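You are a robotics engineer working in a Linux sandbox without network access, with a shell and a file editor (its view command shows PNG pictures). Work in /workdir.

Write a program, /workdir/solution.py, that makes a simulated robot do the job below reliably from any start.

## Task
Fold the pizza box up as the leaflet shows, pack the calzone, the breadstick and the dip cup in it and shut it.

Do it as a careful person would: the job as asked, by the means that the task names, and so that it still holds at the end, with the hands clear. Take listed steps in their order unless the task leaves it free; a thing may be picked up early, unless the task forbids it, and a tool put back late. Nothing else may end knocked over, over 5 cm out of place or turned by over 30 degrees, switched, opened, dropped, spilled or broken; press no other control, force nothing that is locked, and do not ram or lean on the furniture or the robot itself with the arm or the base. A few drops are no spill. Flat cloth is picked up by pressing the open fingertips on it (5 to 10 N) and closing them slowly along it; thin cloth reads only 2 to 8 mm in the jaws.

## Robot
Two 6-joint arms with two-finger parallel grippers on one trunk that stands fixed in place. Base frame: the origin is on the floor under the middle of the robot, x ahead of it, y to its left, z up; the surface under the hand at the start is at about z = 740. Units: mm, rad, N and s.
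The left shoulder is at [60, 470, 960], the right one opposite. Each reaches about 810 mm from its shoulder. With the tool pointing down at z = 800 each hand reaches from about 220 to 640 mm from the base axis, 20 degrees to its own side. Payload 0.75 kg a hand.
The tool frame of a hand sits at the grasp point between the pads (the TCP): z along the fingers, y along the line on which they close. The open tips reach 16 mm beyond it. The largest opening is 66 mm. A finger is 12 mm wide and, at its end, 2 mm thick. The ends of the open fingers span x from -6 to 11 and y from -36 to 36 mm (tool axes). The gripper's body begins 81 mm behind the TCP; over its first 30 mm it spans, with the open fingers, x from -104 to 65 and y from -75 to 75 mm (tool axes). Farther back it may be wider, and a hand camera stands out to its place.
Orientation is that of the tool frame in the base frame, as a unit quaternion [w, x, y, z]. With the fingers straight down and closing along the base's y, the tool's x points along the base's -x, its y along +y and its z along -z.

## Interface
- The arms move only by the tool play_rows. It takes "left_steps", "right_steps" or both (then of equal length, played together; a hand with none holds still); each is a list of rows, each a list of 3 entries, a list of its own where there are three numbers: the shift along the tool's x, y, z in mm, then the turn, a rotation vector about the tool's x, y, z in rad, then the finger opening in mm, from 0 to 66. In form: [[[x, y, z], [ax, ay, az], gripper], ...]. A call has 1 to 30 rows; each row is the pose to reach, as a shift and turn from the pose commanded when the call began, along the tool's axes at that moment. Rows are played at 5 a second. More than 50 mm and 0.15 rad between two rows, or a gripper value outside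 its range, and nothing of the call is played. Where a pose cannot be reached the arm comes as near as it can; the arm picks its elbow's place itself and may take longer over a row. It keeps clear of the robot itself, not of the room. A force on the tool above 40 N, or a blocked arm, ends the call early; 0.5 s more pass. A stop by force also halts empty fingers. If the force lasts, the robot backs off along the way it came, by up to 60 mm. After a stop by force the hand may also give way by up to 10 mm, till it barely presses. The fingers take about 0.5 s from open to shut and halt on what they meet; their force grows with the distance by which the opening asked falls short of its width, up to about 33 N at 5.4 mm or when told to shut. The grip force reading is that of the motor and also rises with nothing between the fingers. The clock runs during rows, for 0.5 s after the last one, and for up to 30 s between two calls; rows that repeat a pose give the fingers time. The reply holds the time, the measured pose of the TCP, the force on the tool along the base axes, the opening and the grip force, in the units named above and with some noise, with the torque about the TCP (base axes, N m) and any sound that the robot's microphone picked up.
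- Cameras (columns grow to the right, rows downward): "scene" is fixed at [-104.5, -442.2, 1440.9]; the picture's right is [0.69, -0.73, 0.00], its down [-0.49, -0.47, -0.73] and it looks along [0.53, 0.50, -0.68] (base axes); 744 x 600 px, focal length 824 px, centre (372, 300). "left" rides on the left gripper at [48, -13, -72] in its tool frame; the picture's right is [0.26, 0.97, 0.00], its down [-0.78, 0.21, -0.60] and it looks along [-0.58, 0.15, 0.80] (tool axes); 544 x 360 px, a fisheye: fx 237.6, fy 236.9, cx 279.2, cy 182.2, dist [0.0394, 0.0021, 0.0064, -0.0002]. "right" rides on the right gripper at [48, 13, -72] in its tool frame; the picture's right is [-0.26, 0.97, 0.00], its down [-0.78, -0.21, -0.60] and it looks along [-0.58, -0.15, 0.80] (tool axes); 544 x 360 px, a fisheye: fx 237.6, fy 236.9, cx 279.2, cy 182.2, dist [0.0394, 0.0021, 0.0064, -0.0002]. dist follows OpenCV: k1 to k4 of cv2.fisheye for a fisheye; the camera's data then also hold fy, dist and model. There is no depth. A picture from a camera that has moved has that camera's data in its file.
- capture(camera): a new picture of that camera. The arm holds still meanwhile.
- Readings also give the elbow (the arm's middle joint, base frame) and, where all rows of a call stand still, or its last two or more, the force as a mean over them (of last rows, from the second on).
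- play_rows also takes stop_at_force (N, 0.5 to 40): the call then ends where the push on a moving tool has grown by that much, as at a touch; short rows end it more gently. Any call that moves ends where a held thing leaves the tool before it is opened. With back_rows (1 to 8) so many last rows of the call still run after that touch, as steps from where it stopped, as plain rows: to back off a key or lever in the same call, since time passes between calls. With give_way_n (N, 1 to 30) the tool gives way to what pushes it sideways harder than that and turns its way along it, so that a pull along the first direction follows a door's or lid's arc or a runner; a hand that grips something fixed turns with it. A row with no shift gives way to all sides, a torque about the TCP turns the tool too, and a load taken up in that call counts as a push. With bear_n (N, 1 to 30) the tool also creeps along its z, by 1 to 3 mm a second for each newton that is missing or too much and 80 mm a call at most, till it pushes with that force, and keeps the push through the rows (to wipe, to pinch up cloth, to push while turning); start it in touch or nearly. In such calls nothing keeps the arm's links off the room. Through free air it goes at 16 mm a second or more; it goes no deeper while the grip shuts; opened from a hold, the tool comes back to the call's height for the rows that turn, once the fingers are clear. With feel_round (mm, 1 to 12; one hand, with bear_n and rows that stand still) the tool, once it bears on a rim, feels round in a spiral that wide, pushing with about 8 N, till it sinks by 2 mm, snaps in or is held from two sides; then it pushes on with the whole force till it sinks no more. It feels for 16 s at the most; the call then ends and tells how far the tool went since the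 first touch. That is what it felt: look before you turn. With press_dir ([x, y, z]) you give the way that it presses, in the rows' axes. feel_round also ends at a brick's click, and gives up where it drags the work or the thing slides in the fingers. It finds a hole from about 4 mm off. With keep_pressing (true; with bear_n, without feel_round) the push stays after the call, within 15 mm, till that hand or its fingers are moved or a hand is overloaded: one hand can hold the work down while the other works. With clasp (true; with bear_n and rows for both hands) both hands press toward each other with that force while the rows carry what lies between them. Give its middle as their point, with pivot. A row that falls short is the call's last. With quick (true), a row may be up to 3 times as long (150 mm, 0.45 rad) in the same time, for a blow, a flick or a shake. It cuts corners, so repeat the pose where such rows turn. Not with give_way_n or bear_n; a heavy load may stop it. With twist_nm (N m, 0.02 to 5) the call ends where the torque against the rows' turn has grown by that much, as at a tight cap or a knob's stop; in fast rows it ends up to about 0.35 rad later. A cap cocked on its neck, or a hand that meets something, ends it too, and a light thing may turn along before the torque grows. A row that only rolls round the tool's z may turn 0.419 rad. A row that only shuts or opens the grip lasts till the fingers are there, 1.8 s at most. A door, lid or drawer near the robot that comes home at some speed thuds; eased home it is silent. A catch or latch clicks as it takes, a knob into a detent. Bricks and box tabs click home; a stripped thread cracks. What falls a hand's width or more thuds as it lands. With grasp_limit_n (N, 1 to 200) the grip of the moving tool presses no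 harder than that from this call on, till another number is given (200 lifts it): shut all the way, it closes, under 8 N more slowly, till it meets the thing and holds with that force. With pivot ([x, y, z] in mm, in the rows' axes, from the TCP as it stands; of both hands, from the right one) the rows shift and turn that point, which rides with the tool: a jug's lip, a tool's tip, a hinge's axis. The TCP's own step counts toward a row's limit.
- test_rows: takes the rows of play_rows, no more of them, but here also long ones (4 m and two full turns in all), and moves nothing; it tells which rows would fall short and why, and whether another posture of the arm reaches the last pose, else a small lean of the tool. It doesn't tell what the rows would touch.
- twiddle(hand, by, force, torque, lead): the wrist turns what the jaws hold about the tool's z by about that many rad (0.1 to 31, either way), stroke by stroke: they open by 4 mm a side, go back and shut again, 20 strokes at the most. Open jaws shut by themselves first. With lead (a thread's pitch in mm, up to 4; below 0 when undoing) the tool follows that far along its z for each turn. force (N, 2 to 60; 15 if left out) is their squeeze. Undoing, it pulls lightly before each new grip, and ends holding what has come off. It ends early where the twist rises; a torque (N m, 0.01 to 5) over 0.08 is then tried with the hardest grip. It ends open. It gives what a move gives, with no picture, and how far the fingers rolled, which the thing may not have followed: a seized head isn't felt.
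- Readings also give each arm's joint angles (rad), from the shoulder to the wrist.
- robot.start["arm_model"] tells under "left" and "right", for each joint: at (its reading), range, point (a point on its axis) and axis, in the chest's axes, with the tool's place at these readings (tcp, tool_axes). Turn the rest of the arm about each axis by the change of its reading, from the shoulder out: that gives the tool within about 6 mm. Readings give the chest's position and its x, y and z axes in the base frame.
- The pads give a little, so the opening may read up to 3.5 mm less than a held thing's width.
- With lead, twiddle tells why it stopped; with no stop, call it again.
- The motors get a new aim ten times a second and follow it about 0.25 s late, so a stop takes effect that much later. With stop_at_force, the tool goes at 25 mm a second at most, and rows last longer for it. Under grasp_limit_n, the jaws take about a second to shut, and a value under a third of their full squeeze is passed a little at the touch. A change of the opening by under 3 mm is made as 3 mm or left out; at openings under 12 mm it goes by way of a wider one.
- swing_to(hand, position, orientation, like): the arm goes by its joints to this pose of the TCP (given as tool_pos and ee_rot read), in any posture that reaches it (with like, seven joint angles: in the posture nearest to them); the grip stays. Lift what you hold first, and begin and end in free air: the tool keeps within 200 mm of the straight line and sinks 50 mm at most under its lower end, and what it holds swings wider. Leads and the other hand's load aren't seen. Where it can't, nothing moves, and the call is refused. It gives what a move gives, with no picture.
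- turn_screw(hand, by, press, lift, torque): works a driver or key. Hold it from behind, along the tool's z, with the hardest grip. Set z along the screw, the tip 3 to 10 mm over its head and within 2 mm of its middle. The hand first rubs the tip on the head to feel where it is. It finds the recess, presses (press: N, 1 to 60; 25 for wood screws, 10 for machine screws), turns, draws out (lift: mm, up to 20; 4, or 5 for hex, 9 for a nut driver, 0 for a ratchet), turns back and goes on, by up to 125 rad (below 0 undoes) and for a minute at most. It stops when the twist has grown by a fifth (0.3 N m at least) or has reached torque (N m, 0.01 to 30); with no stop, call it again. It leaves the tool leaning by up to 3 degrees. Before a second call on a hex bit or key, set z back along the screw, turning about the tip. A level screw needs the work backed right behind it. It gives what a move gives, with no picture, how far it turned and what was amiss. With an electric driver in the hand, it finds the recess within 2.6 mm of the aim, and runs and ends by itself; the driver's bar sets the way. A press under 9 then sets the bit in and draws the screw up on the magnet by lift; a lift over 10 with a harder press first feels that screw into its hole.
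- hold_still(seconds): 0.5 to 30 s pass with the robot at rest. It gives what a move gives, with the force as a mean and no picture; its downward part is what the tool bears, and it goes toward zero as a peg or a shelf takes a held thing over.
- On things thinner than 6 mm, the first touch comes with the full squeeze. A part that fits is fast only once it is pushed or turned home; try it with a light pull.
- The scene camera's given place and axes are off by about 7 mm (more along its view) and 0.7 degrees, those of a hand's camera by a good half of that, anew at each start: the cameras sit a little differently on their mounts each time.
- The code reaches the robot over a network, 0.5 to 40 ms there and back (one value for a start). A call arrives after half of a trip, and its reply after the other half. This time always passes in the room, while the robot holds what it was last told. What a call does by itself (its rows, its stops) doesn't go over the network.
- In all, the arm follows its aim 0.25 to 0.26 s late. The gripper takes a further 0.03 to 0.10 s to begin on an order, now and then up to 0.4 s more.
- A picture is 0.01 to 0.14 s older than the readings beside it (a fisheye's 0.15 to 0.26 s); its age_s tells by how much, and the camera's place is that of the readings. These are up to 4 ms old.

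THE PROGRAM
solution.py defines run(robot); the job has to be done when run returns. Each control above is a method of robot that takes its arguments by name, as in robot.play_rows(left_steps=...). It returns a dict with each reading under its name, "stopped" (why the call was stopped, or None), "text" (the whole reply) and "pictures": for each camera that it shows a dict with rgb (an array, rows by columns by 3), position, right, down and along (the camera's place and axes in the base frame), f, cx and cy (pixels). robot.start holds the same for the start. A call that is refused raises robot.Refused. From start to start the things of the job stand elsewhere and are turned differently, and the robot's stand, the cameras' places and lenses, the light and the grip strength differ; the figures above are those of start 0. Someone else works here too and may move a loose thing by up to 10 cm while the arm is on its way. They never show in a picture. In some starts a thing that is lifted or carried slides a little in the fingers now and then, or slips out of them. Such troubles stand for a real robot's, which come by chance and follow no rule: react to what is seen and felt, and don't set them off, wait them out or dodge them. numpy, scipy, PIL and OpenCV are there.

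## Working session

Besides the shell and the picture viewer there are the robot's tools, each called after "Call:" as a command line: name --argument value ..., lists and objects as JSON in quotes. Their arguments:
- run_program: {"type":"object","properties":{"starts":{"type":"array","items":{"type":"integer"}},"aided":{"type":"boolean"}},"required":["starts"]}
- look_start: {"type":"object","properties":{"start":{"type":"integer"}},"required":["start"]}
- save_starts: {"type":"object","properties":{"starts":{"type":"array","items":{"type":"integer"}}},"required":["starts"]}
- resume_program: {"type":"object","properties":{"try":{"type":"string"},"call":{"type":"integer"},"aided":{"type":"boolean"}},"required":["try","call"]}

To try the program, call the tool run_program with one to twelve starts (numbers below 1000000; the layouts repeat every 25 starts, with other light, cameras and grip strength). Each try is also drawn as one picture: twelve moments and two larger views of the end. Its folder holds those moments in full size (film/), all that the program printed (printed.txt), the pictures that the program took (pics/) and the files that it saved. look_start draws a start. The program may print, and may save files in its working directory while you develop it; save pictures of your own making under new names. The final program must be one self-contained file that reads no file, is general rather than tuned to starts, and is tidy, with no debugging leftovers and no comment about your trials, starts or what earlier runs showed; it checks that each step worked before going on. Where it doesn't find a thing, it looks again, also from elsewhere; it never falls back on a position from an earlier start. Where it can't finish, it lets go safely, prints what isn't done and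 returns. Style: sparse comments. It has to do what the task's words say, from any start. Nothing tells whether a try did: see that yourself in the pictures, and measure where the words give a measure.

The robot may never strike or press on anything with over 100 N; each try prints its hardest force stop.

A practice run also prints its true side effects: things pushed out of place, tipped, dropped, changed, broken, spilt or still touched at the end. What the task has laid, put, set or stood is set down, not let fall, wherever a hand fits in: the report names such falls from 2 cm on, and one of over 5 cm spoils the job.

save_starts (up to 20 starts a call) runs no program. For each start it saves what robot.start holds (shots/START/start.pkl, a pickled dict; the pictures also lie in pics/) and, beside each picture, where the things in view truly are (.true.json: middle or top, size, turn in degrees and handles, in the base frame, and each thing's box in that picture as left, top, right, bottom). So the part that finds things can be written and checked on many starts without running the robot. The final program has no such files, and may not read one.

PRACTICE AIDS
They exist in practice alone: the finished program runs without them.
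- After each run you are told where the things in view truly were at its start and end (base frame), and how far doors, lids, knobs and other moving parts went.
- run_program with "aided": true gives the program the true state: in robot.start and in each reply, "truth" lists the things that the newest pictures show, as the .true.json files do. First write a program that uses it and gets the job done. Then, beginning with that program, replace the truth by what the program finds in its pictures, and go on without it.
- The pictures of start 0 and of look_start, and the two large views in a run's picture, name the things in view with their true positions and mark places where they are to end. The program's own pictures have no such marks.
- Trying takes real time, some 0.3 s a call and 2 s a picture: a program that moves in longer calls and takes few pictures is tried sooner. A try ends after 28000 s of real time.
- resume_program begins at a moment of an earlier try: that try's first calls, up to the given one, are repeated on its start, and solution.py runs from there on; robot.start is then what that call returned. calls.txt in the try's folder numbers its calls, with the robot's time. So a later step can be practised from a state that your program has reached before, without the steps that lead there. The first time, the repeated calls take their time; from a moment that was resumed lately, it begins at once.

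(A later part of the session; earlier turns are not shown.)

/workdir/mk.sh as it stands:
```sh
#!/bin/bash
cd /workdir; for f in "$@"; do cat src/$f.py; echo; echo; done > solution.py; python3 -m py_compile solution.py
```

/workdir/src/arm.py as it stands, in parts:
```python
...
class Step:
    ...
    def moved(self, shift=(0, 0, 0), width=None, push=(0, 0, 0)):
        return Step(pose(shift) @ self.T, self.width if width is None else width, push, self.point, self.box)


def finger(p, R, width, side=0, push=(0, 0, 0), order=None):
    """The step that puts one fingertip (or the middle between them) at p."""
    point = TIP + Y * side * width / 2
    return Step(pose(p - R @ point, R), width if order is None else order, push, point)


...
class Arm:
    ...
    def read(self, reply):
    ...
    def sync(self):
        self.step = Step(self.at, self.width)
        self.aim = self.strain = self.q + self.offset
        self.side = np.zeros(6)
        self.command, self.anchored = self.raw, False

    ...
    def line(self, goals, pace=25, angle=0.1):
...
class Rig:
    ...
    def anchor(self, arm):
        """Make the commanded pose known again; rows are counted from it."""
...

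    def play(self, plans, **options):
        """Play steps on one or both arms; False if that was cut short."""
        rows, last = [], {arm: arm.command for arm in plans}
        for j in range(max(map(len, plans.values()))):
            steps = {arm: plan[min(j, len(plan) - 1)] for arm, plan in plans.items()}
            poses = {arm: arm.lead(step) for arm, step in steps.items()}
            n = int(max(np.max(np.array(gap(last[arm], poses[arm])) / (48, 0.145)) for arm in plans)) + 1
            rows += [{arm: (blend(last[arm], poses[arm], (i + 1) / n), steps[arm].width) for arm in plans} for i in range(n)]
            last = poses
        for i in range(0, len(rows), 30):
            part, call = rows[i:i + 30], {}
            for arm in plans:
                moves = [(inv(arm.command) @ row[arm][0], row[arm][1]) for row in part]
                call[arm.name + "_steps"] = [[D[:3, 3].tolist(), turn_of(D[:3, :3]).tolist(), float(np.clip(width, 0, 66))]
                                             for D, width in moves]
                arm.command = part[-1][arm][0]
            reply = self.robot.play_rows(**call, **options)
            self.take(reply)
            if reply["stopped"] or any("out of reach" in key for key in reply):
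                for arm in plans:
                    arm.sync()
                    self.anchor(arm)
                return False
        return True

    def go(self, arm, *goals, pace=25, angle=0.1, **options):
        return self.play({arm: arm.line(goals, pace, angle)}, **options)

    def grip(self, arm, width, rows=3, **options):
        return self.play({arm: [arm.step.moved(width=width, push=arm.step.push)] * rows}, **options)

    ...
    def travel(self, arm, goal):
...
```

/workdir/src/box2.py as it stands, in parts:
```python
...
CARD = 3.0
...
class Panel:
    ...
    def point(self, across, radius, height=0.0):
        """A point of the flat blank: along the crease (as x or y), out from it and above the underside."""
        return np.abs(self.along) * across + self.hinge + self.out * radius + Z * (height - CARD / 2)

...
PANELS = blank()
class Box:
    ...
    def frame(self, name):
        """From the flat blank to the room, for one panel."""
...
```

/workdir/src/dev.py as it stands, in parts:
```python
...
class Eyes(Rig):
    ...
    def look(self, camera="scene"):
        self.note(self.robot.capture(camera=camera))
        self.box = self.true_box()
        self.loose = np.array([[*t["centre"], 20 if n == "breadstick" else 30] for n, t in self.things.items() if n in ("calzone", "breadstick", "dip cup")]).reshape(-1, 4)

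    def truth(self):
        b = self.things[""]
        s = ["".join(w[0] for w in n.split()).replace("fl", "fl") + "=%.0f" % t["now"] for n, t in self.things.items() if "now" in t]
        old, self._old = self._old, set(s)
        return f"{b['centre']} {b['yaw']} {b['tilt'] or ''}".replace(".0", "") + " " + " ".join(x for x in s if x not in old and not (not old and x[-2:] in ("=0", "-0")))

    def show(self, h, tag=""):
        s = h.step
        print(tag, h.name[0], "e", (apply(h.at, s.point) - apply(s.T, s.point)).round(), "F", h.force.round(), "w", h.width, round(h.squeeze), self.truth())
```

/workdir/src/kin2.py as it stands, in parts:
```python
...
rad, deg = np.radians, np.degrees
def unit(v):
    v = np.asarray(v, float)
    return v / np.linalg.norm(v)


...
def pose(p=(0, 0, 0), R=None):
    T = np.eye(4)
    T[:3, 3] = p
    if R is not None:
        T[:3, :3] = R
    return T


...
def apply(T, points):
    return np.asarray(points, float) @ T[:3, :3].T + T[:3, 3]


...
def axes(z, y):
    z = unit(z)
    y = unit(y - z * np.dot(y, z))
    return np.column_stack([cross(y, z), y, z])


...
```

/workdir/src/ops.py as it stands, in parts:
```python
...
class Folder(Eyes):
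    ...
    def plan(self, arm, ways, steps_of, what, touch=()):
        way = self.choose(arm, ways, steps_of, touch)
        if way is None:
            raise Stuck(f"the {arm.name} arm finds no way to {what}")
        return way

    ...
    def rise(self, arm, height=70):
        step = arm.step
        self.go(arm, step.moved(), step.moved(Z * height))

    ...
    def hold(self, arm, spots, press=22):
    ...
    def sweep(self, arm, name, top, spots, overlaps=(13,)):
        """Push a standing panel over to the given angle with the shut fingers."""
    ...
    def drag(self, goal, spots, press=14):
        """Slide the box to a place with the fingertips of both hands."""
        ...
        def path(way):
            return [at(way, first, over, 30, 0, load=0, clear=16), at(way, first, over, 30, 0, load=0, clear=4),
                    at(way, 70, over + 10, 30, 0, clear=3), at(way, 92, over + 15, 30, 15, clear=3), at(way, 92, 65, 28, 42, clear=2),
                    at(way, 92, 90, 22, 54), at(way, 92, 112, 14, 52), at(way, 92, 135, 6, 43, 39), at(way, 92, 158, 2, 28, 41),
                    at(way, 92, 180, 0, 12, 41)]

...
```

```bash
cd /workdir; cat src/box2.py src/dev.py src/ops.py src/e22.py
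```

```text
TABLE = 740.0
CARD = 3.0


def mirrored(half):
    return half + [(-x, y) for x, y in half[::-1]]


def blank():
    """Each panel's parent, outward direction, crease distance and outline on the flat blank."""
    panels = {
        "base": (None, (0, 0), 0, mirrored([(86.5, -91.5), (86.5, 91.5)])),
        "front": ("base", (0, -1), 91.5, mirrored([(86.5, -142.6), (86.5, -91.5)])),
        "top": ("front", (0, -1), 142.6, mirrored([(83.8, -149.4), (83.8, -142.6)])),
        "inner": ("top", (0, -1), 149.4, mirrored([(80.8, -198.7), (83.8, -149.4)])),
        "back": ("base", (0, 1), 91.5, mirrored([(86.5, 91.5), (86.5, 142.8)])),
        "lid": ("back", (0, 1), 142.8, mirrored([(82, 142.8), (82, 316.2)])),
        "flap": ("lid", (0, 1), 316.2, mirrored([(77.4, 316.2), (65.5, 358.4)])),
    }
    for s, n in ((-1, "near "), (1, "far ")):
        for name, parent, out, crease, outline in (
            ("side", "base", (s, 0), 86.5, [(86.5, -88.2), (137.6, -88.2), (137.6, 88.2), (86.5, 88.2)]),
            ("front ear", n + "side", (0, -1), 88.2,
             [(88.5, -148), (125.7, -148), (135.7, -128.2), (135.7, -88.2), (88.5, -88.2)]),
            ("back ear", n + "side", (0, 1), 88.2,
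             [(88.5, 88.2), (135.7, 88.2), (135.7, 126.8), (125.7, 146.6), (88.5, 146.6)]),
            ("wing", "lid", (s, 0), 82,
             [(82, 147), (94.6, 152.6), (105.9, 163.4), (115.7, 178.2), (125.1, 196.6), (125.1, 292.3), (82, 309.4)]),
        ):
            panels[n + name] = (parent, out, crease, [(s * x, y) for x, y in outline[::s]])
    return {name: Panel(*p) for name, p in panels.items()}


class Panel:
    def __init__(self, parent, out, crease, outline):
        self.parent = parent
        self.out = np.array([*out, 0.0])
        self.along = np.cross(self.out, Z)
        self.hinge = self.out * crease + Z * CARD / 2
        self.outline = np.array(outline, float)
        self.span = (self.outline @ self.out[:2]).max() - crease
        self.length = np.ptp(self.outline @ self.along[:2])
        edge = np.roll(self.outline, -1, 0) - self.outline
        self.normals = edge[:, ::-1] * [1, -1] / np.linalg.norm(edge, axis=1)[:, None]
        self.reach = np.sum(self.normals * self.outline, 1)
        rim = [a + e * s for a, e in zip(self.outline, edge) for s in np.arange(0, 1, 1 / (np.linalg.norm(e) // 9 + 1))]
        grid = np.mgrid[-140:140:20, -200:360:20].reshape(2, -1).T
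        cloud = np.vstack([rim, grid[self.covers(grid, -5)]])
        self.cloud = np.column_stack([cloud, np.full(len(cloud), CARD / 2)])

    def point(self, across, radius, height=0.0):
        """A point of the flat blank: along the crease (as x or y), out from it and above the underside."""
        return np.abs(self.along) * across + self.hinge + self.out * radius + Z * (height - CARD / 2)

    def covers(self, points, margin=0.0):
        return np.all(points[..., :2] @ self.normals.T - self.reach < margin, -1)


PANELS = blank()


class Box:
    def __init__(self, place, angles=None):
        self.place = place
        self.angles = {name: 0.0 for name in PANELS} | (angles or {})
        self.frames, self.cloud = {}, None

    def bent(self, angles):
        return Box(self.place, self.angles | angles)

    def frame(self, name):
        """From the flat blank to the room, for one panel."""
        panel = PANELS[name]
        if panel.parent is None:
            return self.place
        if name not in self.frames:
            self.frames[name] = self.frame(panel.parent) @ about(panel.hinge, panel.along, rad(self.angles[name]))
        return self.frames[name]

    def raised(self):
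        """Points on the panels that stand off the table, and the panel of each."""
        if self.cloud is None:
            points = np.vstack([apply(self.frame(name), panel.cloud) for name, panel in PANELS.items()])
            names = np.concatenate([[name] * len(panel.cloud) for name, panel in PANELS.items()])
            high = points[:, 2] > TABLE + 8
            self.cloud = points[high], names[high]
        return self.cloud


def finger_points(width):
    """Points on the edges of both fingers, in the tool frame."""
    s = np.arange(0, 60, 1.5)
    return np.vstack([np.column_stack([x, side * (width / 2 + y), 16 - s])
                      for x in (-3.5 - 0.28 * s, 8.5 + 0.17 * s) for y in (0.1 * s, 2 + 0.38 * s) for side in (-1, 1)])


def against(box, name, across, radius, R, width=0, torque=0.0, drop=0.0):
    """The step in which the fingers touch a panel's outer face, with their tips near the given spot."""
    panel, F = PANELS[name], box.frame(name)
    back = -F[:3, 2]
    if back[2] < 0:
        back = unit(back * [1, 1, 0])
    spot = apply(F, panel.point(across, radius))
    spot[2] = max(spot[2] - drop, TABLE + 5)
    T = pose(spot - R @ tip_corner(R, F[:3, 2], width), R)
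    points = finger_points(width)
    flat, way = apply(inv(F) @ T, points), F[:3, :3].T @ back
    shift = flat[:, 2] / -way[2]
    flat += shift[:, None] * way
    shift -= 1000 * ~panel.covers(flat, 0.5)
    weight = np.exp((shift - shift.max()) / 0.5)
    weight /= weight.sum()
    T[:3, 3] += back * (shift.max() if shift.max() > -500 else 0)
    lever = max((weight @ flat - panel.hinge) @ panel.out, 20)
    push = F[:3, 2] * [1, 1, 0.55 if F[2, 2] > 0 else 1]
    return Step(T, width, push / (push @ F[:3, 2]) * torque / lever, weight @ points, box)


def beside(step, name, margin):
    """The step drawn back from a panel's outer face, so far that the fingers can rise past it."""
    F = step.box.frame(name)
    back = unit(-F[:3, 2] * [1, 1, 0])
    panel, fingers = apply(F, PANELS[name].cloud), apply(step.T, finger_points(step.width))
    near = (cdist(panel @ cross(back, Z)[:, None], fingers @ cross(back, Z)[:, None]) < 12) & (panel[:, 2:] > fingers[:, 2] - 4)
    overlap = (panel @ back)[:, None] - fingers @ back
    return step.moved(back * (overlap[near].max(initial=0) + margin))
np.set_printoptions(suppress=True, precision=1, linewidth=200)
TRUE_NAMES = {"front wall": "front", "wall top": "top", "inner wall": "inner", "back wall": "back", "lid flap": "flap"}


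class Eyes(Rig):
    def __init__(self, robot):
        self.things, self._old = {}, set()
        super().__init__(robot)
        self.left.offset = np.array([-1, .6, -.7, 1.8, 3.3, -2.2]) * 0.01
        self.right.offset = np.array([1.3, .3, 0, -2.8, -.4, -.4]) * 0.01
        self.note(robot.start)
        for arm in (self.left, self.right):
            arm.sync(); arm.step.width = arm.width
        self.behind = 590

    def take(self, r):
        super().take(r)
        self.note(r)
        with open("replies.txt", "a") as f:
            f.write(" | ".join(l for l in r["text"].splitlines() if not l.startswith(("chest", "truth", "left_elbow", "right_elbow")))[:1500] + "\n")
        if r["stopped"]: print("STOP", str(r["stopped"])[11:80])
        odd = {key: v for key, v in r.items() if " " in key and not any(w in key for w in ("joint angles", "chest", "allow a turn", "stops so far", "mean force", "stopped in"))}
        odd.update({key: v for key, v in r.items() if "sound" in key or "hear" in key})
        if odd: print("ODD", str(odd)[:200])

    def note(self, r):
        self.things.update({t["name"].replace("pizza box", "").strip(): t for t in r.get("truth", [])})

    def true_box(self):
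        b = self.things[""]
        return Box(pose([b["centre"][0], b["centre"][1], 740], turn(Z * rad(b["yaw"]))),
                   {TRUE_NAMES.get(n, n).replace("left", "near").replace("right", "far").replace("lid wing", "wing"): t["now"] for n, t in self.things.items() if "now" in t})

    def look(self, camera="scene"):
        self.note(self.robot.capture(camera=camera))
        self.box = self.true_box()
        self.loose = np.array([[*t["centre"], 20 if n == "breadstick" else 30] for n, t in self.things.items() if n in ("calzone", "breadstick", "dip cup")]).reshape(-1, 4)

    def truth(self):
        b = self.things[""]
        s = ["".join(w[0] for w in n.split()).replace("fl", "fl") + "=%.0f" % t["now"] for n, t in self.things.items() if "now" in t]
        old, self._old = self._old, set(s)
        return f"{b['centre']} {b['yaw']} {b['tilt'] or ''}".replace(".0", "") + " " + " ".join(x for x in s if x not in old and not (not old and x[-2:] in ("=0", "-0")))

    def show(self, h, tag=""):
        s = h.step
        print(tag, h.name[0], "e", (apply(h.at, s.point) - apply(s.T, s.point)).round(), "F", h.force.round(), "w", h.width, round(h.squeeze), self.truth())
def crease_torque(name, angle):
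    splaying_ears = 250 * np.clip((angle - 130) / 12, 0, 1) * name.endswith("side")
    return PANELS[name].length * (1.1 + 0.016 * max(angle, 0)) + splaying_ears


def leans(headings, tilts, rolls=(0, 90, 180, 270)):
    return [(tilt, heading, leaning(heading, tilt, roll))
            for tilt in tilts for heading in headings for roll in (rolls if tilt else rolls[:1])]


class Pinch:
    """Poses in which one finger stands just inside a crease while the other bears on the panel's edge."""

    DEPTH = 8

    def __init__(self, box, name, across, lean, side):
        panel = PANELS[name]
        self.box, self.name, self.side = box, name, side
        self.out = box.place[:3, :3] @ panel.out
        self.foot = apply(box.place, panel.point(across, -self.DEPTH, 1.5 + 6 * abs(np.sin(rad(lean)))))
        self.upright = turn(self.out * rad(lean)) @ axes(-Z, -side * self.out)

    def step(self, tilt, width, press=0, z=0, order=None, share=0, shove=0):
        R = turn(cross(self.out, Z) * rad(tilt)) @ self.upright
        step = finger(self.foot + Z * z, R, width, self.side, -Z * press - self.out * shove, order)
        step.point = step.point - Y * self.side * width * share
        return step

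    def heights(self, arm):
        """Of the inner and the outer fingertip."""
        return apply(arm.at, TIP + np.outer([1, -1], Y * self.side * arm.width / 2))[:, 2]


class Folder(Eyes):
    def yaw(self):
        return deg(np.arctan2(self.box.place[1, 0], self.box.place[0, 0]))

    def plan(self, arm, ways, steps_of, what, touch=()):
        way = self.choose(arm, ways, steps_of, touch)
        if way is None:
            raise Stuck(f"the {arm.name} arm finds no way to {what}")
        return way

    def park(self, arm):
        side = np.sign(arm.chain.shoulder[1])
        self.travel(arm, Step(pose([330, side * 440, 960], axes(-Z, Y)), 40))

    def rise(self, arm, height=70):
        step = arm.step
        self.go(arm, step.moved(), step.moved(Z * height))

    def press_ways(self, arm, spots):
        toward = -90 * arm.chain.sign + self.yaw()
        return [(cost + abs(heading - toward) / 150 + abs(tilt - 44) / 60, (spot, R))
                for cost, spot in spots for tilt, heading, R in leans(toward + np.arange(-45, 46, 15), (20, 32, 44, 50))]

    def hold(self, arm, spots, press=22):
        def steps(way):
            step = corner(apply(self.box.place, [*way[0], 2]), way[1], 6)
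            return [step.moved(Z * 80), step]

        above, step = steps(self.plan(arm, self.press_ways(arm, spots), steps, "hold the box"))
        self.travel(arm, above)
        self.go(arm, step.moved(Z * 10))
        self.go(arm, step, step.moved(push=-Z * press), pace=5)
        self.show(arm, "hold")

    def sweep(self, arm, name, top, spots, overlaps=(13,)):
        """Push a standing panel over to the given angle with the shut fingers."""
        box, first, panel = self.box, self.box.angles[name], PANELS[name]
        last = max(first, 0.55 * (top - 16)) - 5
        upright = name.endswith("ear")

        def at(way, angle, load=0):
            across, overlap, R = way
            drop = 0 if upright else overlap * (1 - np.sin(rad(min(angle, 90))))
            radius = panel.span - (overlap if upright else np.interp(angle, [100, 140], [overlap, 7]))
            return against(box.bent({name: angle}), name, across, radius, R, 0, load * crease_torque(name, angle), drop)

        def steps(way):
            start, end = beside(at(way, first), name, 10), beside(at(way, last), name, 10)
            middle = [at(way, a) for a in np.linspace(first, top, 4)[1:]]
            return [start.moved(Z * 65), start, *middle, end, end.moved(Z * 65)]

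        ways = [(cost + tilt / 120 + abs(overlap - overlaps[0]) / 60, (across, overlap, R)) for cost, across in spots for overlap in overlaps
                for tilt, _, R in leans(self.yaw() + np.arange(0, 360, 30), (0, 15, 28, 40), (0, 90, 180, 270))]
        way = self.plan(arm, ways, steps, f"fold the {name}", [name])
        above, start, *_, end, away = steps(way)
        self.travel(arm, above)
        stiff = name.endswith("side") and top > 140
        angles = np.linspace(first, 142 if stiff else top, int((top - first) / 20) + 2)
        path = [start, at(way, first)] + [at(way, a, min(1, 0.4 + (a - first) / 40)) for a in angles]
        self.play({arm: arm.line(path, 10) + path[-1:] * 2})
        self.show(arm, f"{name} {way[:2]} {way[2][:, 2].round(2)}")
        load = 1
        for _ in range(8 * stiff):
            reach = apply(inv(box.place) @ arm.at, arm.step.point) - panel.hinge
            angle = deg(np.arctan2(reach[2], reach @ panel.out)) + 2
            self.show(arm, f"{angle:.0f} {load:.1f}")
            if angle > top:
                break
            load += np.clip((30 - np.linalg.norm(arm.force)) / 40, -0.3, 0.3)
            self.play({arm: [at(way, angle + 2, load)] * 5})
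        self.go(arm, *[at(way, a, load=0.3) for a in np.linspace(top, last, 5)[1:-1]], end, away, pace=20)
        self.look(arm.name)
        self.show(arm, "end")

    def level(self, arm, pinch, wide):
        """Set both fingertips down and return the tilt at which both bear."""
        at = pinch.step
        self.go(arm, at(2, wide, z=15), at(2, wide, z=5))
        self.go(arm, at(2, wide), at(2, wide, 12), pace=10)
        pinch.foot[2] = pinch.heights(arm)[0]
        self.go(arm, at(-7, wide, 12, z=3, share=1), angle=0.04)
        low = deg((pinch.heights(arm)[1] - pinch.foot[2]) / wide) + 0.2
        self.go(arm, at(low, wide, 14, share=0.4), angle=0.03)
        return low

    def pinch(self, arm, name, spots, tilts=(24, 52, 52), press=18, force=14, V=0):
        """Fold a panel up with one hand, in stages: grip its edge, tilt the hand, let go."""
        show = self.show if V else lambda *a: None
        span = PANELS[name].span
        wide = span + Pinch.DEPTH + 5

        def steps(way):
            at = Pinch(self.box, name, *way).step
            return [at(0, wide, z=70), at(0, wide), at(max(tilts) / 2, wide), at(max(tilts), wide - 17)]

        ways = [(cost + abs(lean) / 25, (across, lean, side)) for cost, across in spots for lean in (0, -7, 7, -14, 14) for side in (1, -1)]
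        way = self.plan(arm, ways, steps, f"lift the {name}", [name])
        pinch = Pinch(self.box, name, *way)
        at = pinch.step
        self.travel(arm, at(0, wide, z=70))
        low = self.level(arm, pinch, wide)
        rest = self.box.angles[name]
        for tilt in tilts:
            guess = Pinch.DEPTH + span * np.cos(rad(rest)) - 1
            flat = low if rest < 20 else 0
            self.play({arm: [at(flat, guess, press, order=0, share=0.3, shove=5)] * 6}, grasp_limit_n=7); show(arm, 'sq')
            width = arm.width
            path = [at(flat, width, press, order=0, share=0.15, shove=5), at(6, width - 1, press, order=0, shove=5), at(tilt, width - tilt / 8, press, order=0, shove=5)]
            self.play({arm: path[:1] + arm.line(path, angle=0.12)}, grasp_limit_n=force); show(arm, 'tilt')
            self.play({arm: [at(tilt, arm.width + 4, 12)]})
            self.go(arm, at(tilt - 10, wide, 12), at(flat, wide, 12, share=0.2), angle=0.12)
            rest = 0.55 * (rest + tilt - 5)
        self.go(arm, at(0, wide), at(0, wide, z=75))
        self.look(arm.name); self.show(arm, f'{name} {way}')

    def drag(self, goal, spots, press=14):
        """Slide the box to a place with the fingertips of both hands."""
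        start, plans = self.box.place, {}
        for arm in (self.left, self.right):
            def steps(way):
                first = corner(apply(start, [*way[0], 2]), way[1], 6)
                last = corner(apply(goal, [*way[0], 2]), way[1], 6)
                first.box, last.box = self.box, Box(goal, self.box.angles)
                return [first.moved(Z * 70), first, last, last.moved(Z * 70)]

            above, first, last, _ = steps(self.plan(arm, self.press_ways(arm, spots[arm.name]), steps, "slide the box"))
            self.travel(arm, above)
            plans[arm] = first, last
        self.play({arm: arm.line([first.moved(Z * 8)]) for arm, (first, _) in plans.items()})
        self.play({arm: arm.line([first, first.moved(push=-Z * press)], 4) for arm, (first, _) in plans.items()})
        n = int(max(gap(first.T, last.T)[0] for first, last in plans.values()) / 8) + 2
        paths = {}
        for arm, (first, last) in plans.items():
            spot = apply(inv(start) @ first.T, first.point)
            points = [apply(blend(start, goal, s), spot) for s in np.linspace(0, 1, n)]
            push = press * (0.5 * unit(points[-1] - points[0] + 1e-6) - Z)
            paths[arm] = [first.moved(p - points[0], push=push) for p in points]
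        self.play(paths)
        self.show(self.left, "drag"); self.show(self.right, "drag")
        self.play({arm: arm.line([arm.step.moved(), arm.step.moved(Z * 70)]) for arm in plans})
        self.look("left")

    def front_axes(self, tilt, lean, side):
        return self.box.place[:3, :3] @ turn(X * rad(tilt)) @ turn(-Y * rad(lean)) @ axes(-Z, side * Y)

    def raise_front(self, arm, V=0):
        """Scoop up the raised inner wall and push the front wall upright with it."""
        box = self.box
        top, inner, first = box.angles["top"], box.angles["inner"], box.angles["front"]

        def at(way, angle, clear=0, load=0):
            across, lean, side = way
            bent = box.bent({"front": angle, "top": top + 7 * load, "inner": inner + 7 * load})
            step = against(bent, "inner", across, 33, self.front_axes(45 - angle / 6, lean, side))
            step = step.moved(-clear * box.place[:3, 1], push=bent.frame("inner")[:3, 2] * load * crease_torque("front", angle) / 100)
            return step.moved(Z * max(0, TABLE + 4 - apply(step.T, TIP)[2]), push=step.push)

        def steps(way):
            start, end = at(way, first, 22), at(way, 45, 15)
            return [start.moved(Z * 60), start, at(way, 45), at(way, 98, load=1), end, end.moved(Z * 50)]

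        ways = [(abs(lean) / 60 + abs(across) / 100, (across, lean, side)) for across in (0, -25, 25) for lean in (0, 10, 20) for side in (1, -1)]
        way = self.plan(arm, ways, steps, "raise the front wall", ["inner", "top", "front"])
        above, start, _, _, end, away = steps(way)
        self.travel(arm, above)
        path = [start, at(way, first)] + [at(way, a, load=min(1, (a - first) / 15)) for a in np.linspace(first, 98, 8)[1:]]
        for part in ([[p] for p in path] if V else [path]):
            self.go(arm, *part, pace=12); self.show(arm, "raise")
        self.go(arm, at(way, 75, load=0.4), at(way, 55), end, away, pace=20)
        self.look(arm.name); self.show(arm, f"front {way}")

    def roll(self, arm, V=0):
        """Roll the inner wall over with one finger while the other backs the front wall, then squeeze it home."""
        box = self.box
        over, first = box.angles["top"] + box.angles["inner"], box.angles["front"]

        def at(way, front, over, tilt, width, radius=36, load=1, clear=0):
            across, lean, side = way
            bent = box.bent({"front": front, "top": over / 2, "inner": over / 2})
            F = bent.frame("inner")
            spot = apply(F, PANELS["inner"].point(across, radius, -1 - clear))
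            lift = load * (crease_torque("front", front) / 95 if front < 88 else crease_torque("top", over / 2) / 45)
            step = finger(spot, self.front_axes(tilt, lean, side), width, side, F[:3, 2] * lift * (over < 120))
            step.box = bent
            return step

        def path(way):
            return [at(way, first, over, 30, 0, load=0, clear=16), at(way, first, over, 30, 0, load=0, clear=4),
                    at(way, 70, over + 10, 30, 0, clear=3), at(way, 92, over + 15, 30, 15, clear=3), at(way, 92, 65, 28, 42, clear=2),
                    at(way, 92, 90, 22, 54), at(way, 92, 112, 14, 52), at(way, 92, 135, 6, 43, 39), at(way, 92, 158, 2, 28, 41),
                    at(way, 92, 180, 0, 12, 41)]

        def steps(way):
            keys = path(way)
            last = keys[-1].moved(box.place[:3, 1] * 6, 30)
            return [keys[0].moved(Z * 50), keys[0], keys[3], keys[5], keys[7], keys[9], last, last.moved(Z * 70)]

        ways = [(abs(lean) / 60 + abs(across) / 100, (across, lean, side)) for across in (0, -15) for lean in (0, 8, 16, 24, 30) for side in (1, -1)]
        way = self.plan(arm, ways, steps, "roll the inner wall over", ["inner", "top", "front", "near front ear", "far front ear"])
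        keys = steps(way)
        self.travel(arm, keys[0])
        for part in ([[p] for p in path(way)] if V else [path(way)]):
            self.go(arm, *part, pace=10, grasp_limit_n=200); self.show(arm, "roll")
        self.grip(arm, 0); self.show(arm, "squeeze")
        self.look("left")
        self.grip(arm, arm.width + 4, 1)
        self.go(arm, keys[-2], keys[-1])
        self.look(arm.name); self.show(arm, f"rolled {way}")

    def lift(self, arm, name, spots, least, V=0):
        for _ in range(4):
            angle = self.box.angles[name]
            if angle >= least:
                return
            self.pinch(arm, name, spots, (24, 52, 52)[int(angle > 6) + int(angle > 22):], V=V)
        raise Stuck(f"the {name} does not come up")

    def walls(self):
        L, R = self.left, self.right
        for name in ("near side", "far side"):
            self.lift(L, name, [(abs(a) / 200, a) for a in (0, 30, 55, -30)], 30, V=1)
        self.hold(R, [(0, (0, -70)), (0.3, (0, -110))])
        for name in ("near side", "far side"):
            self.sweep(L, name, 159, [(abs(a - 10) / 200, a) for a in (10, 40, 65)])

    def ears(self):
        L, R = self.left, self.right
        for name, s in (("near back ear", -1), ("far back ear", 1)):
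            self.sweep(L, name, 155, [(0, s * 114)], (17, 25))
        self.rise(R, 30)
        self.hold(R, [(0, (0, -135)), (0.2, (0, -165))])
        for name, s in (("near front ear", -1), ("far front ear", 1)):
            self.sweep(L, name, 155, [(0, s * 114)], (17, 25))
def run(robot):
    g = Folder(robot); L, R = g.left, g.right
    g.look(); g.truth()
    g.walls()
    g.ears()
```

```bash
cd /workdir; ls runs | tail -3; ls runs/048_start0 runs/048_start0/pics | head -60; cat runs/048_start0/printed.txt | cut -c1-200 | tail -40; grep -n capture runs/048_start0/calls.txt | cut -c1-80; ls v | head -40
```

```text
046_start0
047_start0
048_start0
runs/048_start0:
calls.txt
film
film.png
pics
printed.txt
replies.txt
solution.py

runs/048_start0/pics:
027_scene.json
027_scene.png
053_left.json
053_left.png
078_left.json
078_left.png
090_left.json
090_left.png
097_left.json
097_left.png
104_left.json
104_left.png
110_left.json
110_left.png
tilt l e [  6.   6. -11.] F [-7.  4.  5.] w 4.3 9 [385, 190, 742] 0  ls=132 rfe=0
near side (0, 0, 1) l e [ 0.  1. -1.] F [-0.  0. -6.] w 64.0 0 [392, 186, 742] 0  ls=69 lfe=-0
sq l e [-1.  1. -0.] F [11. -4. 16.] w 54.3 9 [392, 186, 741] 0  
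tilt l e [-5.  2. -2.] F [-0. -2. 14.] w 36.5 0 [389, 186, 741] 0  rs=4
sq l e [-4.  1. -1.] F [ 4.  0. 16.] w 48.6 7 [386, 187, 742] -1  
tilt l e [-1. -0.  3.] F [ 0.  4. 27.] w 47.0 13 [384, 187, 741] 0  rs=59 ls=68
sq l e [-7. -1. -0.] F [ 0.  1. 17.] w 46.4 8 [383, 187, 742] 0  rs=20
tilt l e [-4. -2.  3.] F [-4.  5. 28.] w 43.7 13 [383, 187, 741] 0  rs=73
far side (0, 0, -1) l e [-0.  1. -1.] F [ 1.  0. -5.] w 64.0 0 [384, 188, 742] 0  bw=-0 rs=34
hold r e [-1. -1. -3.] F [ 1. -0. 23.] w 3.0 0 [384, 188, 741] 0  
near side (10, 13) [ 0.  0. -1.] l e [ 8.  6. -1.] F [-11.   6.  13.] w 0.0 0 [384, 188, 741] 0  l=-0 bw=0 lbe=-29 ls=148 lfe=-29
149 1.0 l e [ 8.  6. -1.] F [-11.   6.  13.] w 0.0 0 [384, 188, 741] 0  
160 1.3 l e [ 9.  6. -4.] F [-7.  0. 10.] w 0.8 1 [384, 188, 741] 0  lbe=-70 ls=159 lfe=-70
end l e [-1. -1. -1.] F [-1. -1. -6.] w 0.3 0 [384, 188, 741] 0  lbe=-33 ls=82 lfe=-33
far side (10, 13) [ 0.  0. -1.] l e [-6. -3. -5.] F [17. -6.  6.] w 0.3 0 [380, 189, 741] 1  rbe=-18 rs=144 rfe=-18
151 1.0 l e [-6. -3. -5.] F [17. -6.  6.] w 0.3 0 [380, 189, 741] 1  
165 1.3 l e [-7. -3. -8.] F [15. -5. 14.] w 0.3 1 [380, 189, 741] 2  rbe=-69 rs=159 rfe=-69
end l e [-0. -0. -1.] F [ 2. -1. -6.] w 0.3 0 [379, 189, 741] 2  rbe=-35 rs=84 rfe=-35
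STOP row 29 (left hand): the force on the tool passed its limit at 41 N (t
near back ear (-114, 17) [ 0.  0. -1.] l e [0. 1. 0.] F [0. 2. 0.] w 0.3 0 [389, 185, 741] -1  bw=-0 lbe=81 ls=92
end l e [-0. -0.  0.] F [ 0. -1. -6.] w 0.3 0 [390, 169, 741] 2  lbe=50 rs=83 ls=86 rfe=-34
far back ear (114, 17) [ 0.  0. -1.] l e [4. 0. 3.] F [-8.  5.  2.] w 0.3 0 [356, 144, 741] 10  rbe=-20 rs=84 ls=85
end l e [-1. -1. -1.] F [ 0.  0. -6.] w 0.3 0 [351, 145, 742] 12  
hold r e [ 7.  1. 11.] F [1. 1. 3.] w 5.4 0 [351, 145, 742] 12  l=0
Traceback (most recent call last):
  File "solution.py", line 840, in run
    g.ears()
    ~~~~~~^^
  File "solution.py", line 833, in ears
    self.sweep(L, name, 155, [(0, s * 114)], (17, 25))
    ~~~~~~~~~~^^^^^^^^^^^^^^^^^^^^^^^^^^^^^^^^^^^^^^^^
  File "solution.py", line 654, in sweep
    way = self.plan(arm, ways, steps, f"fold the {name}", [name])
  File "solution.py", line 608, in plan
    raise Stuck(f"the {arm.name} arm finds no way to {what}")
<run_path>.Stuck: the left arm finds no way to fold the near front ear
1:1 0.1 s capture
11:11 21.7 s capture
18:18 29.7 s capture
20:20 35.1 s capture
40:40 71.8 s capture
59:59 106.5 s capture
68:68 130.4 s capture
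73:73 145.9 s capture
78:78 161.7 s capture
83:83 176.5 s capture
0.png
1.png
2.png
3.png
a.png
avg.npy
b.png
fits.pkl
k.npz
m0.png
m1.png
m2.png
```

View /workdir/start0/pics/000_scene.png

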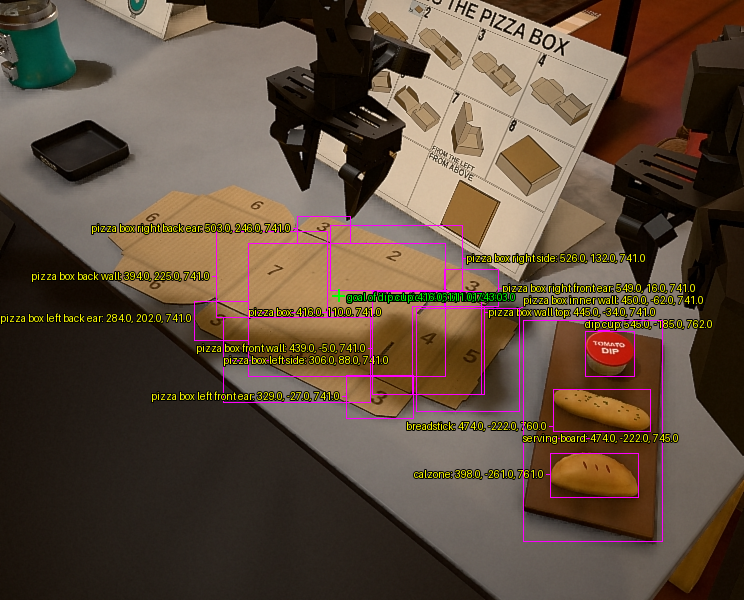

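```bash
cd /workdir; grep -n "passed its limit" runs/048_start0/replies.txt | cut -c1-1400; sed -n 68,78p runs/048_start0/calls.txt | cut -c1-200; ls runs/048_start0/film
```

```text
51:t: 158.3 | left_tool_pos: [330.5, 283.5, 791.5] | left_ee_rot: [-0.011, 0.999, 0.044, 0.0] | left_wrist_force: [0.2, 0.0, 4.5] | left_torque: [0.1, 0.08, -0.07] | left_width: 0.0 | left_gripper_force: 0.1 | left_joint angles: [0.613, 0.305, 0.0, 2.176, -0.026, 0.674, -2.423] | right_tool_pos: [390.0, 105.8, 759.7] | right_ee_rot: [-0.38, 0.925, -0.019, -0.006] | right_wrist_force: [0.1, -0.4, 2.5] | right_torque: [-0.01, -0.17, -0.1] | right_width: 5.1 | right_gripper_force: 0.1 | right_joint angles: [0.923, 1.051, 0.0, 1.068, 0.927, 0.555, -2.871] | left joints allow a turn about the tool's z of: [0.524, -5.411] | stops so far: 1, the hardest at 41 N | stopped in row 29 (left hand): the force on the tool passed its limit at 41 N (the readings are from after the stop); the commanded pose is now the measured one
68 130.4 s capture
69 135.6 s play_rows
70 141.3 s play_rows
71 142.9 s play_rows
72 145.8 s play_rows
73 145.9 s capture
74 152.1 s play_rows
75 158.3 s play_rows
76 159.1 s swing_to
77 161.6 s play_rows
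78 161.7 s capture
00_30s.png
01_35s.png
02_47s.png
03_64s.png
04_76s.png
05_86s.png
06_98s.png
07_113s.png
08_127s.png
09_152s.png
10_173s.png
11_184s.png
```

```bash
cd /workdir; python3 - <<'E'
import re
s=open('src/arm.py').read()
s=s.replace('''                for arm in plans:
                    arm.sync()
                    self.anchor(arm)
                return False
''','''                self.recover(plans)
                return False
''')
s=s.replace('''    def play(self, plans, **options):''','''    def recover(self, moved):
        """A stop lets both arms go slack: anchor them, and bring an arm that stood still back to its work."""
        kept = {arm: arm.step for arm in (self.left, self.right) if arm not in moved}
        for arm in (self.left, self.right):
            arm.sync()
        for arm in (self.left, self.right):
            self.anchor(arm)
        for arm, step in kept.items():
            if np.any(step.push):
                self.play({arm: arm.line([step.moved(), step], 5)}, again=False)

    def play(self, plans, again=True, **options):''')
s=s.replace("self.recover(plans)","self.recover(plans if again else (self.left, self.right))")
open('src/arm.py','w').write(s)
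s=open('src/ops.py').read()
s=s.replace('''            drop = 0 if upright else''','''            across -= np.sign(across) * upright * np.interp(angle, [10, 120], [14, -6])
            drop = 0 if upright else''')
s=s.replace('''        self.play({arm: arm.line(path, 10) + path[-1:] * 2})
''','''        if V:
            for p in path:
                self.go(arm, p, pace=10); self.show(arm, "sw")
        else:
            self.play({arm: arm.line(path, 10) + path[-1:] * 2})
''').replace("overlaps=(13,)):","overlaps=(13,), V=0):")
open('src/ops.py','w').write(s)
E
cat > src/e24.py <<'E'
def run(robot):
    g = Folder(robot); L, R = g.left, g.right
    g.look(); g.truth()
    g.anchor(R); g.rise(R, 30)
    g.hold(R, [(0, (0, -70)), (0.3, (0, -110))])
    g.sweep(L, "near back ear", 165, [(0, -114)], (17, 25), V=1)
    g.sweep(L, "far back ear", 165, [(0, 114)], (17, 25), V=1)
E
./mk.sh kin2 arm box2 dev ops e24
```

```text
(no output)
```

Call:
resume_program --try "runs/048_start0" --call 73 --aided true

```text
start 0: the program ran to its end; ended at 201 s after 42 calls; force stops 1, the hardest at 40 N; side effects: wp box is still touched; picture: runs/049_start0/film.png
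truly, at the start (base frame, mm): pizza box middle [416.0, 110.0, 741.0], turned 11.0 degrees; calzone middle [398.0, -261.0, 761.0], turned -55.0 degrees; pizza box inside top [416.0, 111.0, 743.0], turned 11.0 degrees; breadstick middle [474.0, -222.0, 760.0], turned -68.0 degrees; dip cup middle [545.0, -185.0, 762.0], turned -52.0 degrees; pizza box left side middle [306.0, 88.0, 741.0], turned to 0.0 degrees (shut 90.0, open 0.0); pizza box left front ear middle [329.0, -27.0, 741.0], turned to -0.0 degrees (shut 90.0, open 0.0); pizza box front wall middle [439.0, -5.0, 741.0], turned to -0.0 degrees (shut 90.0, open 0.0); pizza box wall top middle [445.0, -34.0, 741.0], turned to -0.0 degrees (shut 90.0, open 0.0); serving board middle [474.0, -222.0, 745.0], turned -62.0 degrees; pizza box left back ear middle [284.0, 202.0, 741.0], turned to 0.0 degrees (shut 90.0, open 0.0); pizza box inner wall middle [450.0, -62.0, 741.0], turned to 0.0 degrees (shut 90.0, open 0.0); pizza box back wall middle [394.0, 225.0, 741.0], turned to -0.0 degrees (shut 90.0, open 0.0); pizza box right side middle [526.0, 132.0, 741.0], turned to 0.0 degrees (shut 90.0, open 0.0); pizza box right front ear middle [549.0, 16.0, 741.0], turned to -0.0 degrees (shut 90.0, open 0.0); pizza box right back ear middle [503.0, 246.0, 741.0], turned to 0.0 degrees (shut 90.0, open 0.0)
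truly, at the end (base frame, mm): pizza box middle [416.0, 166.0, 741.0], turned -3.0 degrees; calzone middle [398.0, -261.0, 761.0], turned -55.0 degrees; pizza box inside top [416.0, 167.0, 743.0], turned -3.0 degrees; breadstick middle [474.0, -222.0, 760.0], turned -68.0 degrees; dip cup middle [545.0, -185.0, 762.0], turned -52.0 degrees; pizza box front wall middle [410.0, 49.0, 742.0], turned to 0.6 degrees (shut 90.0, open 0.0); pizza box left side middle [327.0, 170.0, 767.0], turned to 85.4 degrees (shut 90.0, open 0.0); pizza box right back ear middle [482.0, 252.0, 771.0], turned to 87.0 degrees (shut 90.0, open 0.0); pizza box wall top middle [408.0, 20.0, 742.0], turned to 0.1 degrees (shut 90.0, open 0.0); pizza box left front ear middle [306.0, 59.0, 766.0], turned to -33.3 degrees (shut 90.0, open 0.0); pizza box inner wall middle [407.0, -9.0, 742.0], turned to -0.0 degrees (shut 90.0, open 0.0); pizza box back wall middle [422.0, 283.0, 741.0], turned to -0.0 degrees (shut 90.0, open 0.0); pizza box right side middle [506.0, 161.0, 767.0], turned to 81.7 degrees (shut 90.0, open 0.0); pizza box right front ear middle [516.0, 48.0, 764.0], turned to -34.2 degrees (shut 90.0, open 0.0); pizza box right lid wing middle [530.0, 393.0, 742.0], turned to 0.2 degrees (shut 90.0, open 0.0); pizza box lid middle [428.0, 395.0, 741.0], turned to 0.0 degrees (shut 90.0, open 0.0)
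truly, parts that move: pizza box left side turns from 90 (shut) to 0 (open) degrees: 0 at the start, 0 to 158.7 on the way, 85.4 at the end; pizza box left front ear turns from 90 (shut) to 0 (open) degrees: -0 at the start, -70.5 to -0 on the way, -33.3 at the end; pizza box front wall turns from 90 (shut) to 0 (open) degrees: -0 at the start, -0 to 3.9 on the way, 0.6 at the end; pizza box wall top turns from 90 (shut) to 0 (open) degrees: -0 at the start, -0 to 0.2 on the way, 0.1 at the end; pizza box left back ear turns from 90 (shut) to 0 (open) degrees: 0 at the start, -70.4 to 41.8 on the way, 9 at the end; pizza box inner wall turns from 90 (shut) to 0 (open) degrees: 0 at the start, 0 to 0 on the way, -0 at the end; pizza box back wall turns from 90 (shut) to 0 (open) degrees: -0 at the start, -17.8 to 0.1 on the way, -0 at the end; pizza box right side turns from 90 (shut) to 0 (open) degrees: 0 at the start, 0 to 159.2 on the way, 81.7 at the end
 F [ 2. -1.  4.] w 0.3 0 [380, 190, 741] 2  llw=0 l=-0
sw l e [-1.  0. -0.] F [-5.  3.  3.] w 0.3 0 [380, 190, 741] 2  bw=0 lbe=-29
sw l e [-0.  0. -0.] F [-5.  3.  2.] w 0.3 0 [380, 190, 741] 2  lbe=-28
sw l e [ 0.  0. -0.] F [-2. -0. -6.] w 0.3 0 [380, 190, 741] 2  lbe=-7
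sw l e [ 2. -1.  1.] F [-2.  0. -7.] w 0.3 0 [380, 190, 741] 2  ls=90 bw=-0 lbe=2
sw l e [ 1. -2.  1.] F [-7.  2.  2.] w 0.3 0 [380, 190, 741] 2  ls=92 bw=0 lbe=19
sw l e [-3. -2. -0.] F [-10.   4.   4.] w 0.0 0 [380, 190, 742] 2  ls=94 bw=-0 lbe=36 l=0
sw l e [-5.  7. -2.] F [-14.  13.   6.] w 0.0 0 [381, 189, 745] 1 2 fw=2 rs=85 ls=105 bw=-10 lbe=39 l=8
sw l e [-3. 19. -2.] F [-17.  21.  12.] w 0.0 0 [386, 187, 748] 0 4 fw=4 rs=87 rfe=-34 ls=112 bw=-18 lbe=41 l=14
sw l e [ 1. 26. -1.] F [-15.  29.  16.] w 0.0 0 [399, 180, 747] -1 4 rs=86 ls=110 bw=-17 lbe=42 l=13
STOP row 2 (left hand): the force on the tool passed its limit at 40 N (th
sw l e [ 1. -0.  1.] F [-1.  0. -4.] w 0.3 0 [417, 167, 741] -4  fw=1 rs=84 ls=94 bw=-0 lbe=19 l=0
sw l e [ 8. 25.  0.] F [-6. 25. 14.] w 0.0 0 [417, 166, 741] -4  lbe=27
sw l e [16. 27.  2.] F [10. 16.  9.] w 0.0 0 [416, 165, 741] -3  ls=92 bw=0 lbe=10 l=-0
near back ear (-114, 17) [-0.3 -0.  -1. ] l e [16. 27.  2.] F [10. 16.  9.] w 0.0 0 [416, 165, 741] -3  
end l e [-0.  1. -0.] F [ 0.  0. -6.] w 0.3 0 [416, 165, 741] -3  ls=85 bw=-0 lbe=9 l=0
sw l e [0. 1. 0.] F [ 2. -1.  4.] w 0.3 0 [416, 165, 741] -3  rbe=-34 rlw=0
sw l e [-0. -0. -2.] F [13. -7. -5.] w 0.3 0 [416, 165, 741] -3  
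sw l e [-0.  1. -2.] F [14. -6. -6.] w 0.3 0 [416, 165, 741] -3  
sw l e [-1.  0. -2.] F [13. -5. -4.] w 0.3 0 [416, 165, 741] -3  rbe=-17
sw l e [-3. -4. -1.] F [12. -6. -4.] w 0.3 0 [416, 165, 741] -3  rs=89 rbe=-2
sw l e [-2. -3. -1.] F [12. -5. -6.] w 0.3 0 [416, 166, 741] -3  rs=92 rbe=15
sw l e [-1. -3. -1.] F [12. -4. -4.] w 0.3 0 [416, 166, 741] -3  rs=93 rbe=38
sw l e [6. 6. 0.] F [15. -1. -5.] w 0.0 0 [416, 166, 742] -3  rbe=42
sw l e [3. 2. 2.] F [12. -3. -4.] w 0.0 0 [416, 166, 741] -3  rs=92 rbe=81
sw l e [7. 6. 2.] F [12. -3. -5.] w 0.0 0 [416, 166, 741] -3  rbe=97
sw l e [ 3. -2.  3.] F [-7.  6.  2.] w 0.0 0 [416, 166, 741] -3  rbe=138
sw l e [ 3. -1.  3.] F [-9.  5.  2.] w 0.3 0 [416, 166, 741] -3  rs=82 rbe=152
sw l e [4. 1. 3.] F [-10.   6.   2.] w 0.3 0 [416, 166, 741] -3  rbe=172
far back ear (114, 17) [ 0.  0. -1.] l e [4. 1. 3.] F [-10.   6.   2.] w 0.3 0 [416, 166, 741] -3  
end l e [-1.  1. -1.] F [ 0. -0. -6.] w 0.3 0 [416, 166, 741] -3  rbe=87
```

```bash
cd /workdir; python3 - <<'E'
s=open('src/ops.py').read()
s=s.replace('''            across -= np.sign(across) * upright * np.interp(angle, [10, 120], [14, -6])
''','')
s=s.replace('''    def level(self, arm, pinch, wide):''','''    def turn_ear(self, arm, name, top=168, V=0):
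        """Take an ear by its upper edge and turn it in, well past square."""
        box, wall = self.box, PANELS[name].parent
        first, upright = box.angles[name], box.angles[wall]
        across = 125 * PANELS[wall].out[0]

        def at(way, angle, side=min(upright, 80), width=0, lead=0):
            sign, lean = way
            bent = box.bent({name: angle, wall: side})
            spot = apply(bent.frame(name), PANELS[name].point(across, 36, CARD / 2))
            normal = bent.bent({name: angle + lead}).frame(name)[:3, 2]
            away = unit((spot - arm.chain.shoulder) * [1, 1, 0])
            step = finger(spot, axes(away * np.tan(rad(lean)) - Z, sign * normal), width)
            step.box = bent
            return step

        def steps(way):
            start, end = at(way, first, upright, 24), at(way, 86, 88, 16)
            return [start.moved(Z * 45), start, *[at(way, a) for a in np.linspace(first, top, 6)[1:]], end, end.moved(Z * 45)]

        ways = [(lean / 20, (sign, lean)) for sign in (1, -1) for lean in (0, 4, 8)]
        way = self.plan(arm, ways, steps, f"turn the {name} in", [name, wall])
        above, start, *_, end, away = steps(way)
        self.travel(arm, above)
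        self.go(arm, start, pace=15)
        self.grip(arm, 0, 2, grasp_limit_n=22)
        self.show(arm, "grip")
        path = [at(way, a, lead=np.interp(a - first, [0, 30], [0, 8])) for a in np.linspace(first, top, 12)]
        path += [at(way, a, s) for a, s in ((140, 80), (112, 83), (86, 88))]
        for part in ([[p] for p in path] if V else [path]):
            self.go(arm, *part, angle=0.14); self.show(arm, "ear")
        self.play({arm: [end] * 2 + arm.line([end, away])})
        self.look(arm.name); self.show(arm, f"{name} {way}")

    def level(self, arm, pinch, wide):''')
open('src/ops.py','w').write(s)
E
cat > src/e24.py <<'E'
def run(robot):
    g = Folder(robot); L, R = g.left, g.right
    g.look(); g.truth()
    g.anchor(R); g.rise(R, 30)
    g.drag(pose([385, 215, 740]), {"left": [(0, (0, 200)), (0.2, (0, 240))], "right": [(0, (0, -70)), (0.2, (0, -110))]})
    g.hold(R, [(0, (0, -110)), (0.3, (0, -165))])
    g.turn_ear(L, "near back ear", V=1)
    g.turn_ear(L, "far back ear")
    g.rise(R, 30)
    g.hold(R, [(0, (0, -165)), (0.2, (0, -180))])
    g.turn_ear(L, "near front ear")
    g.turn_ear(L, "far front ear")
E
./mk.sh kin2 arm box2 dev ops e24
```

```text
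(no output)
```

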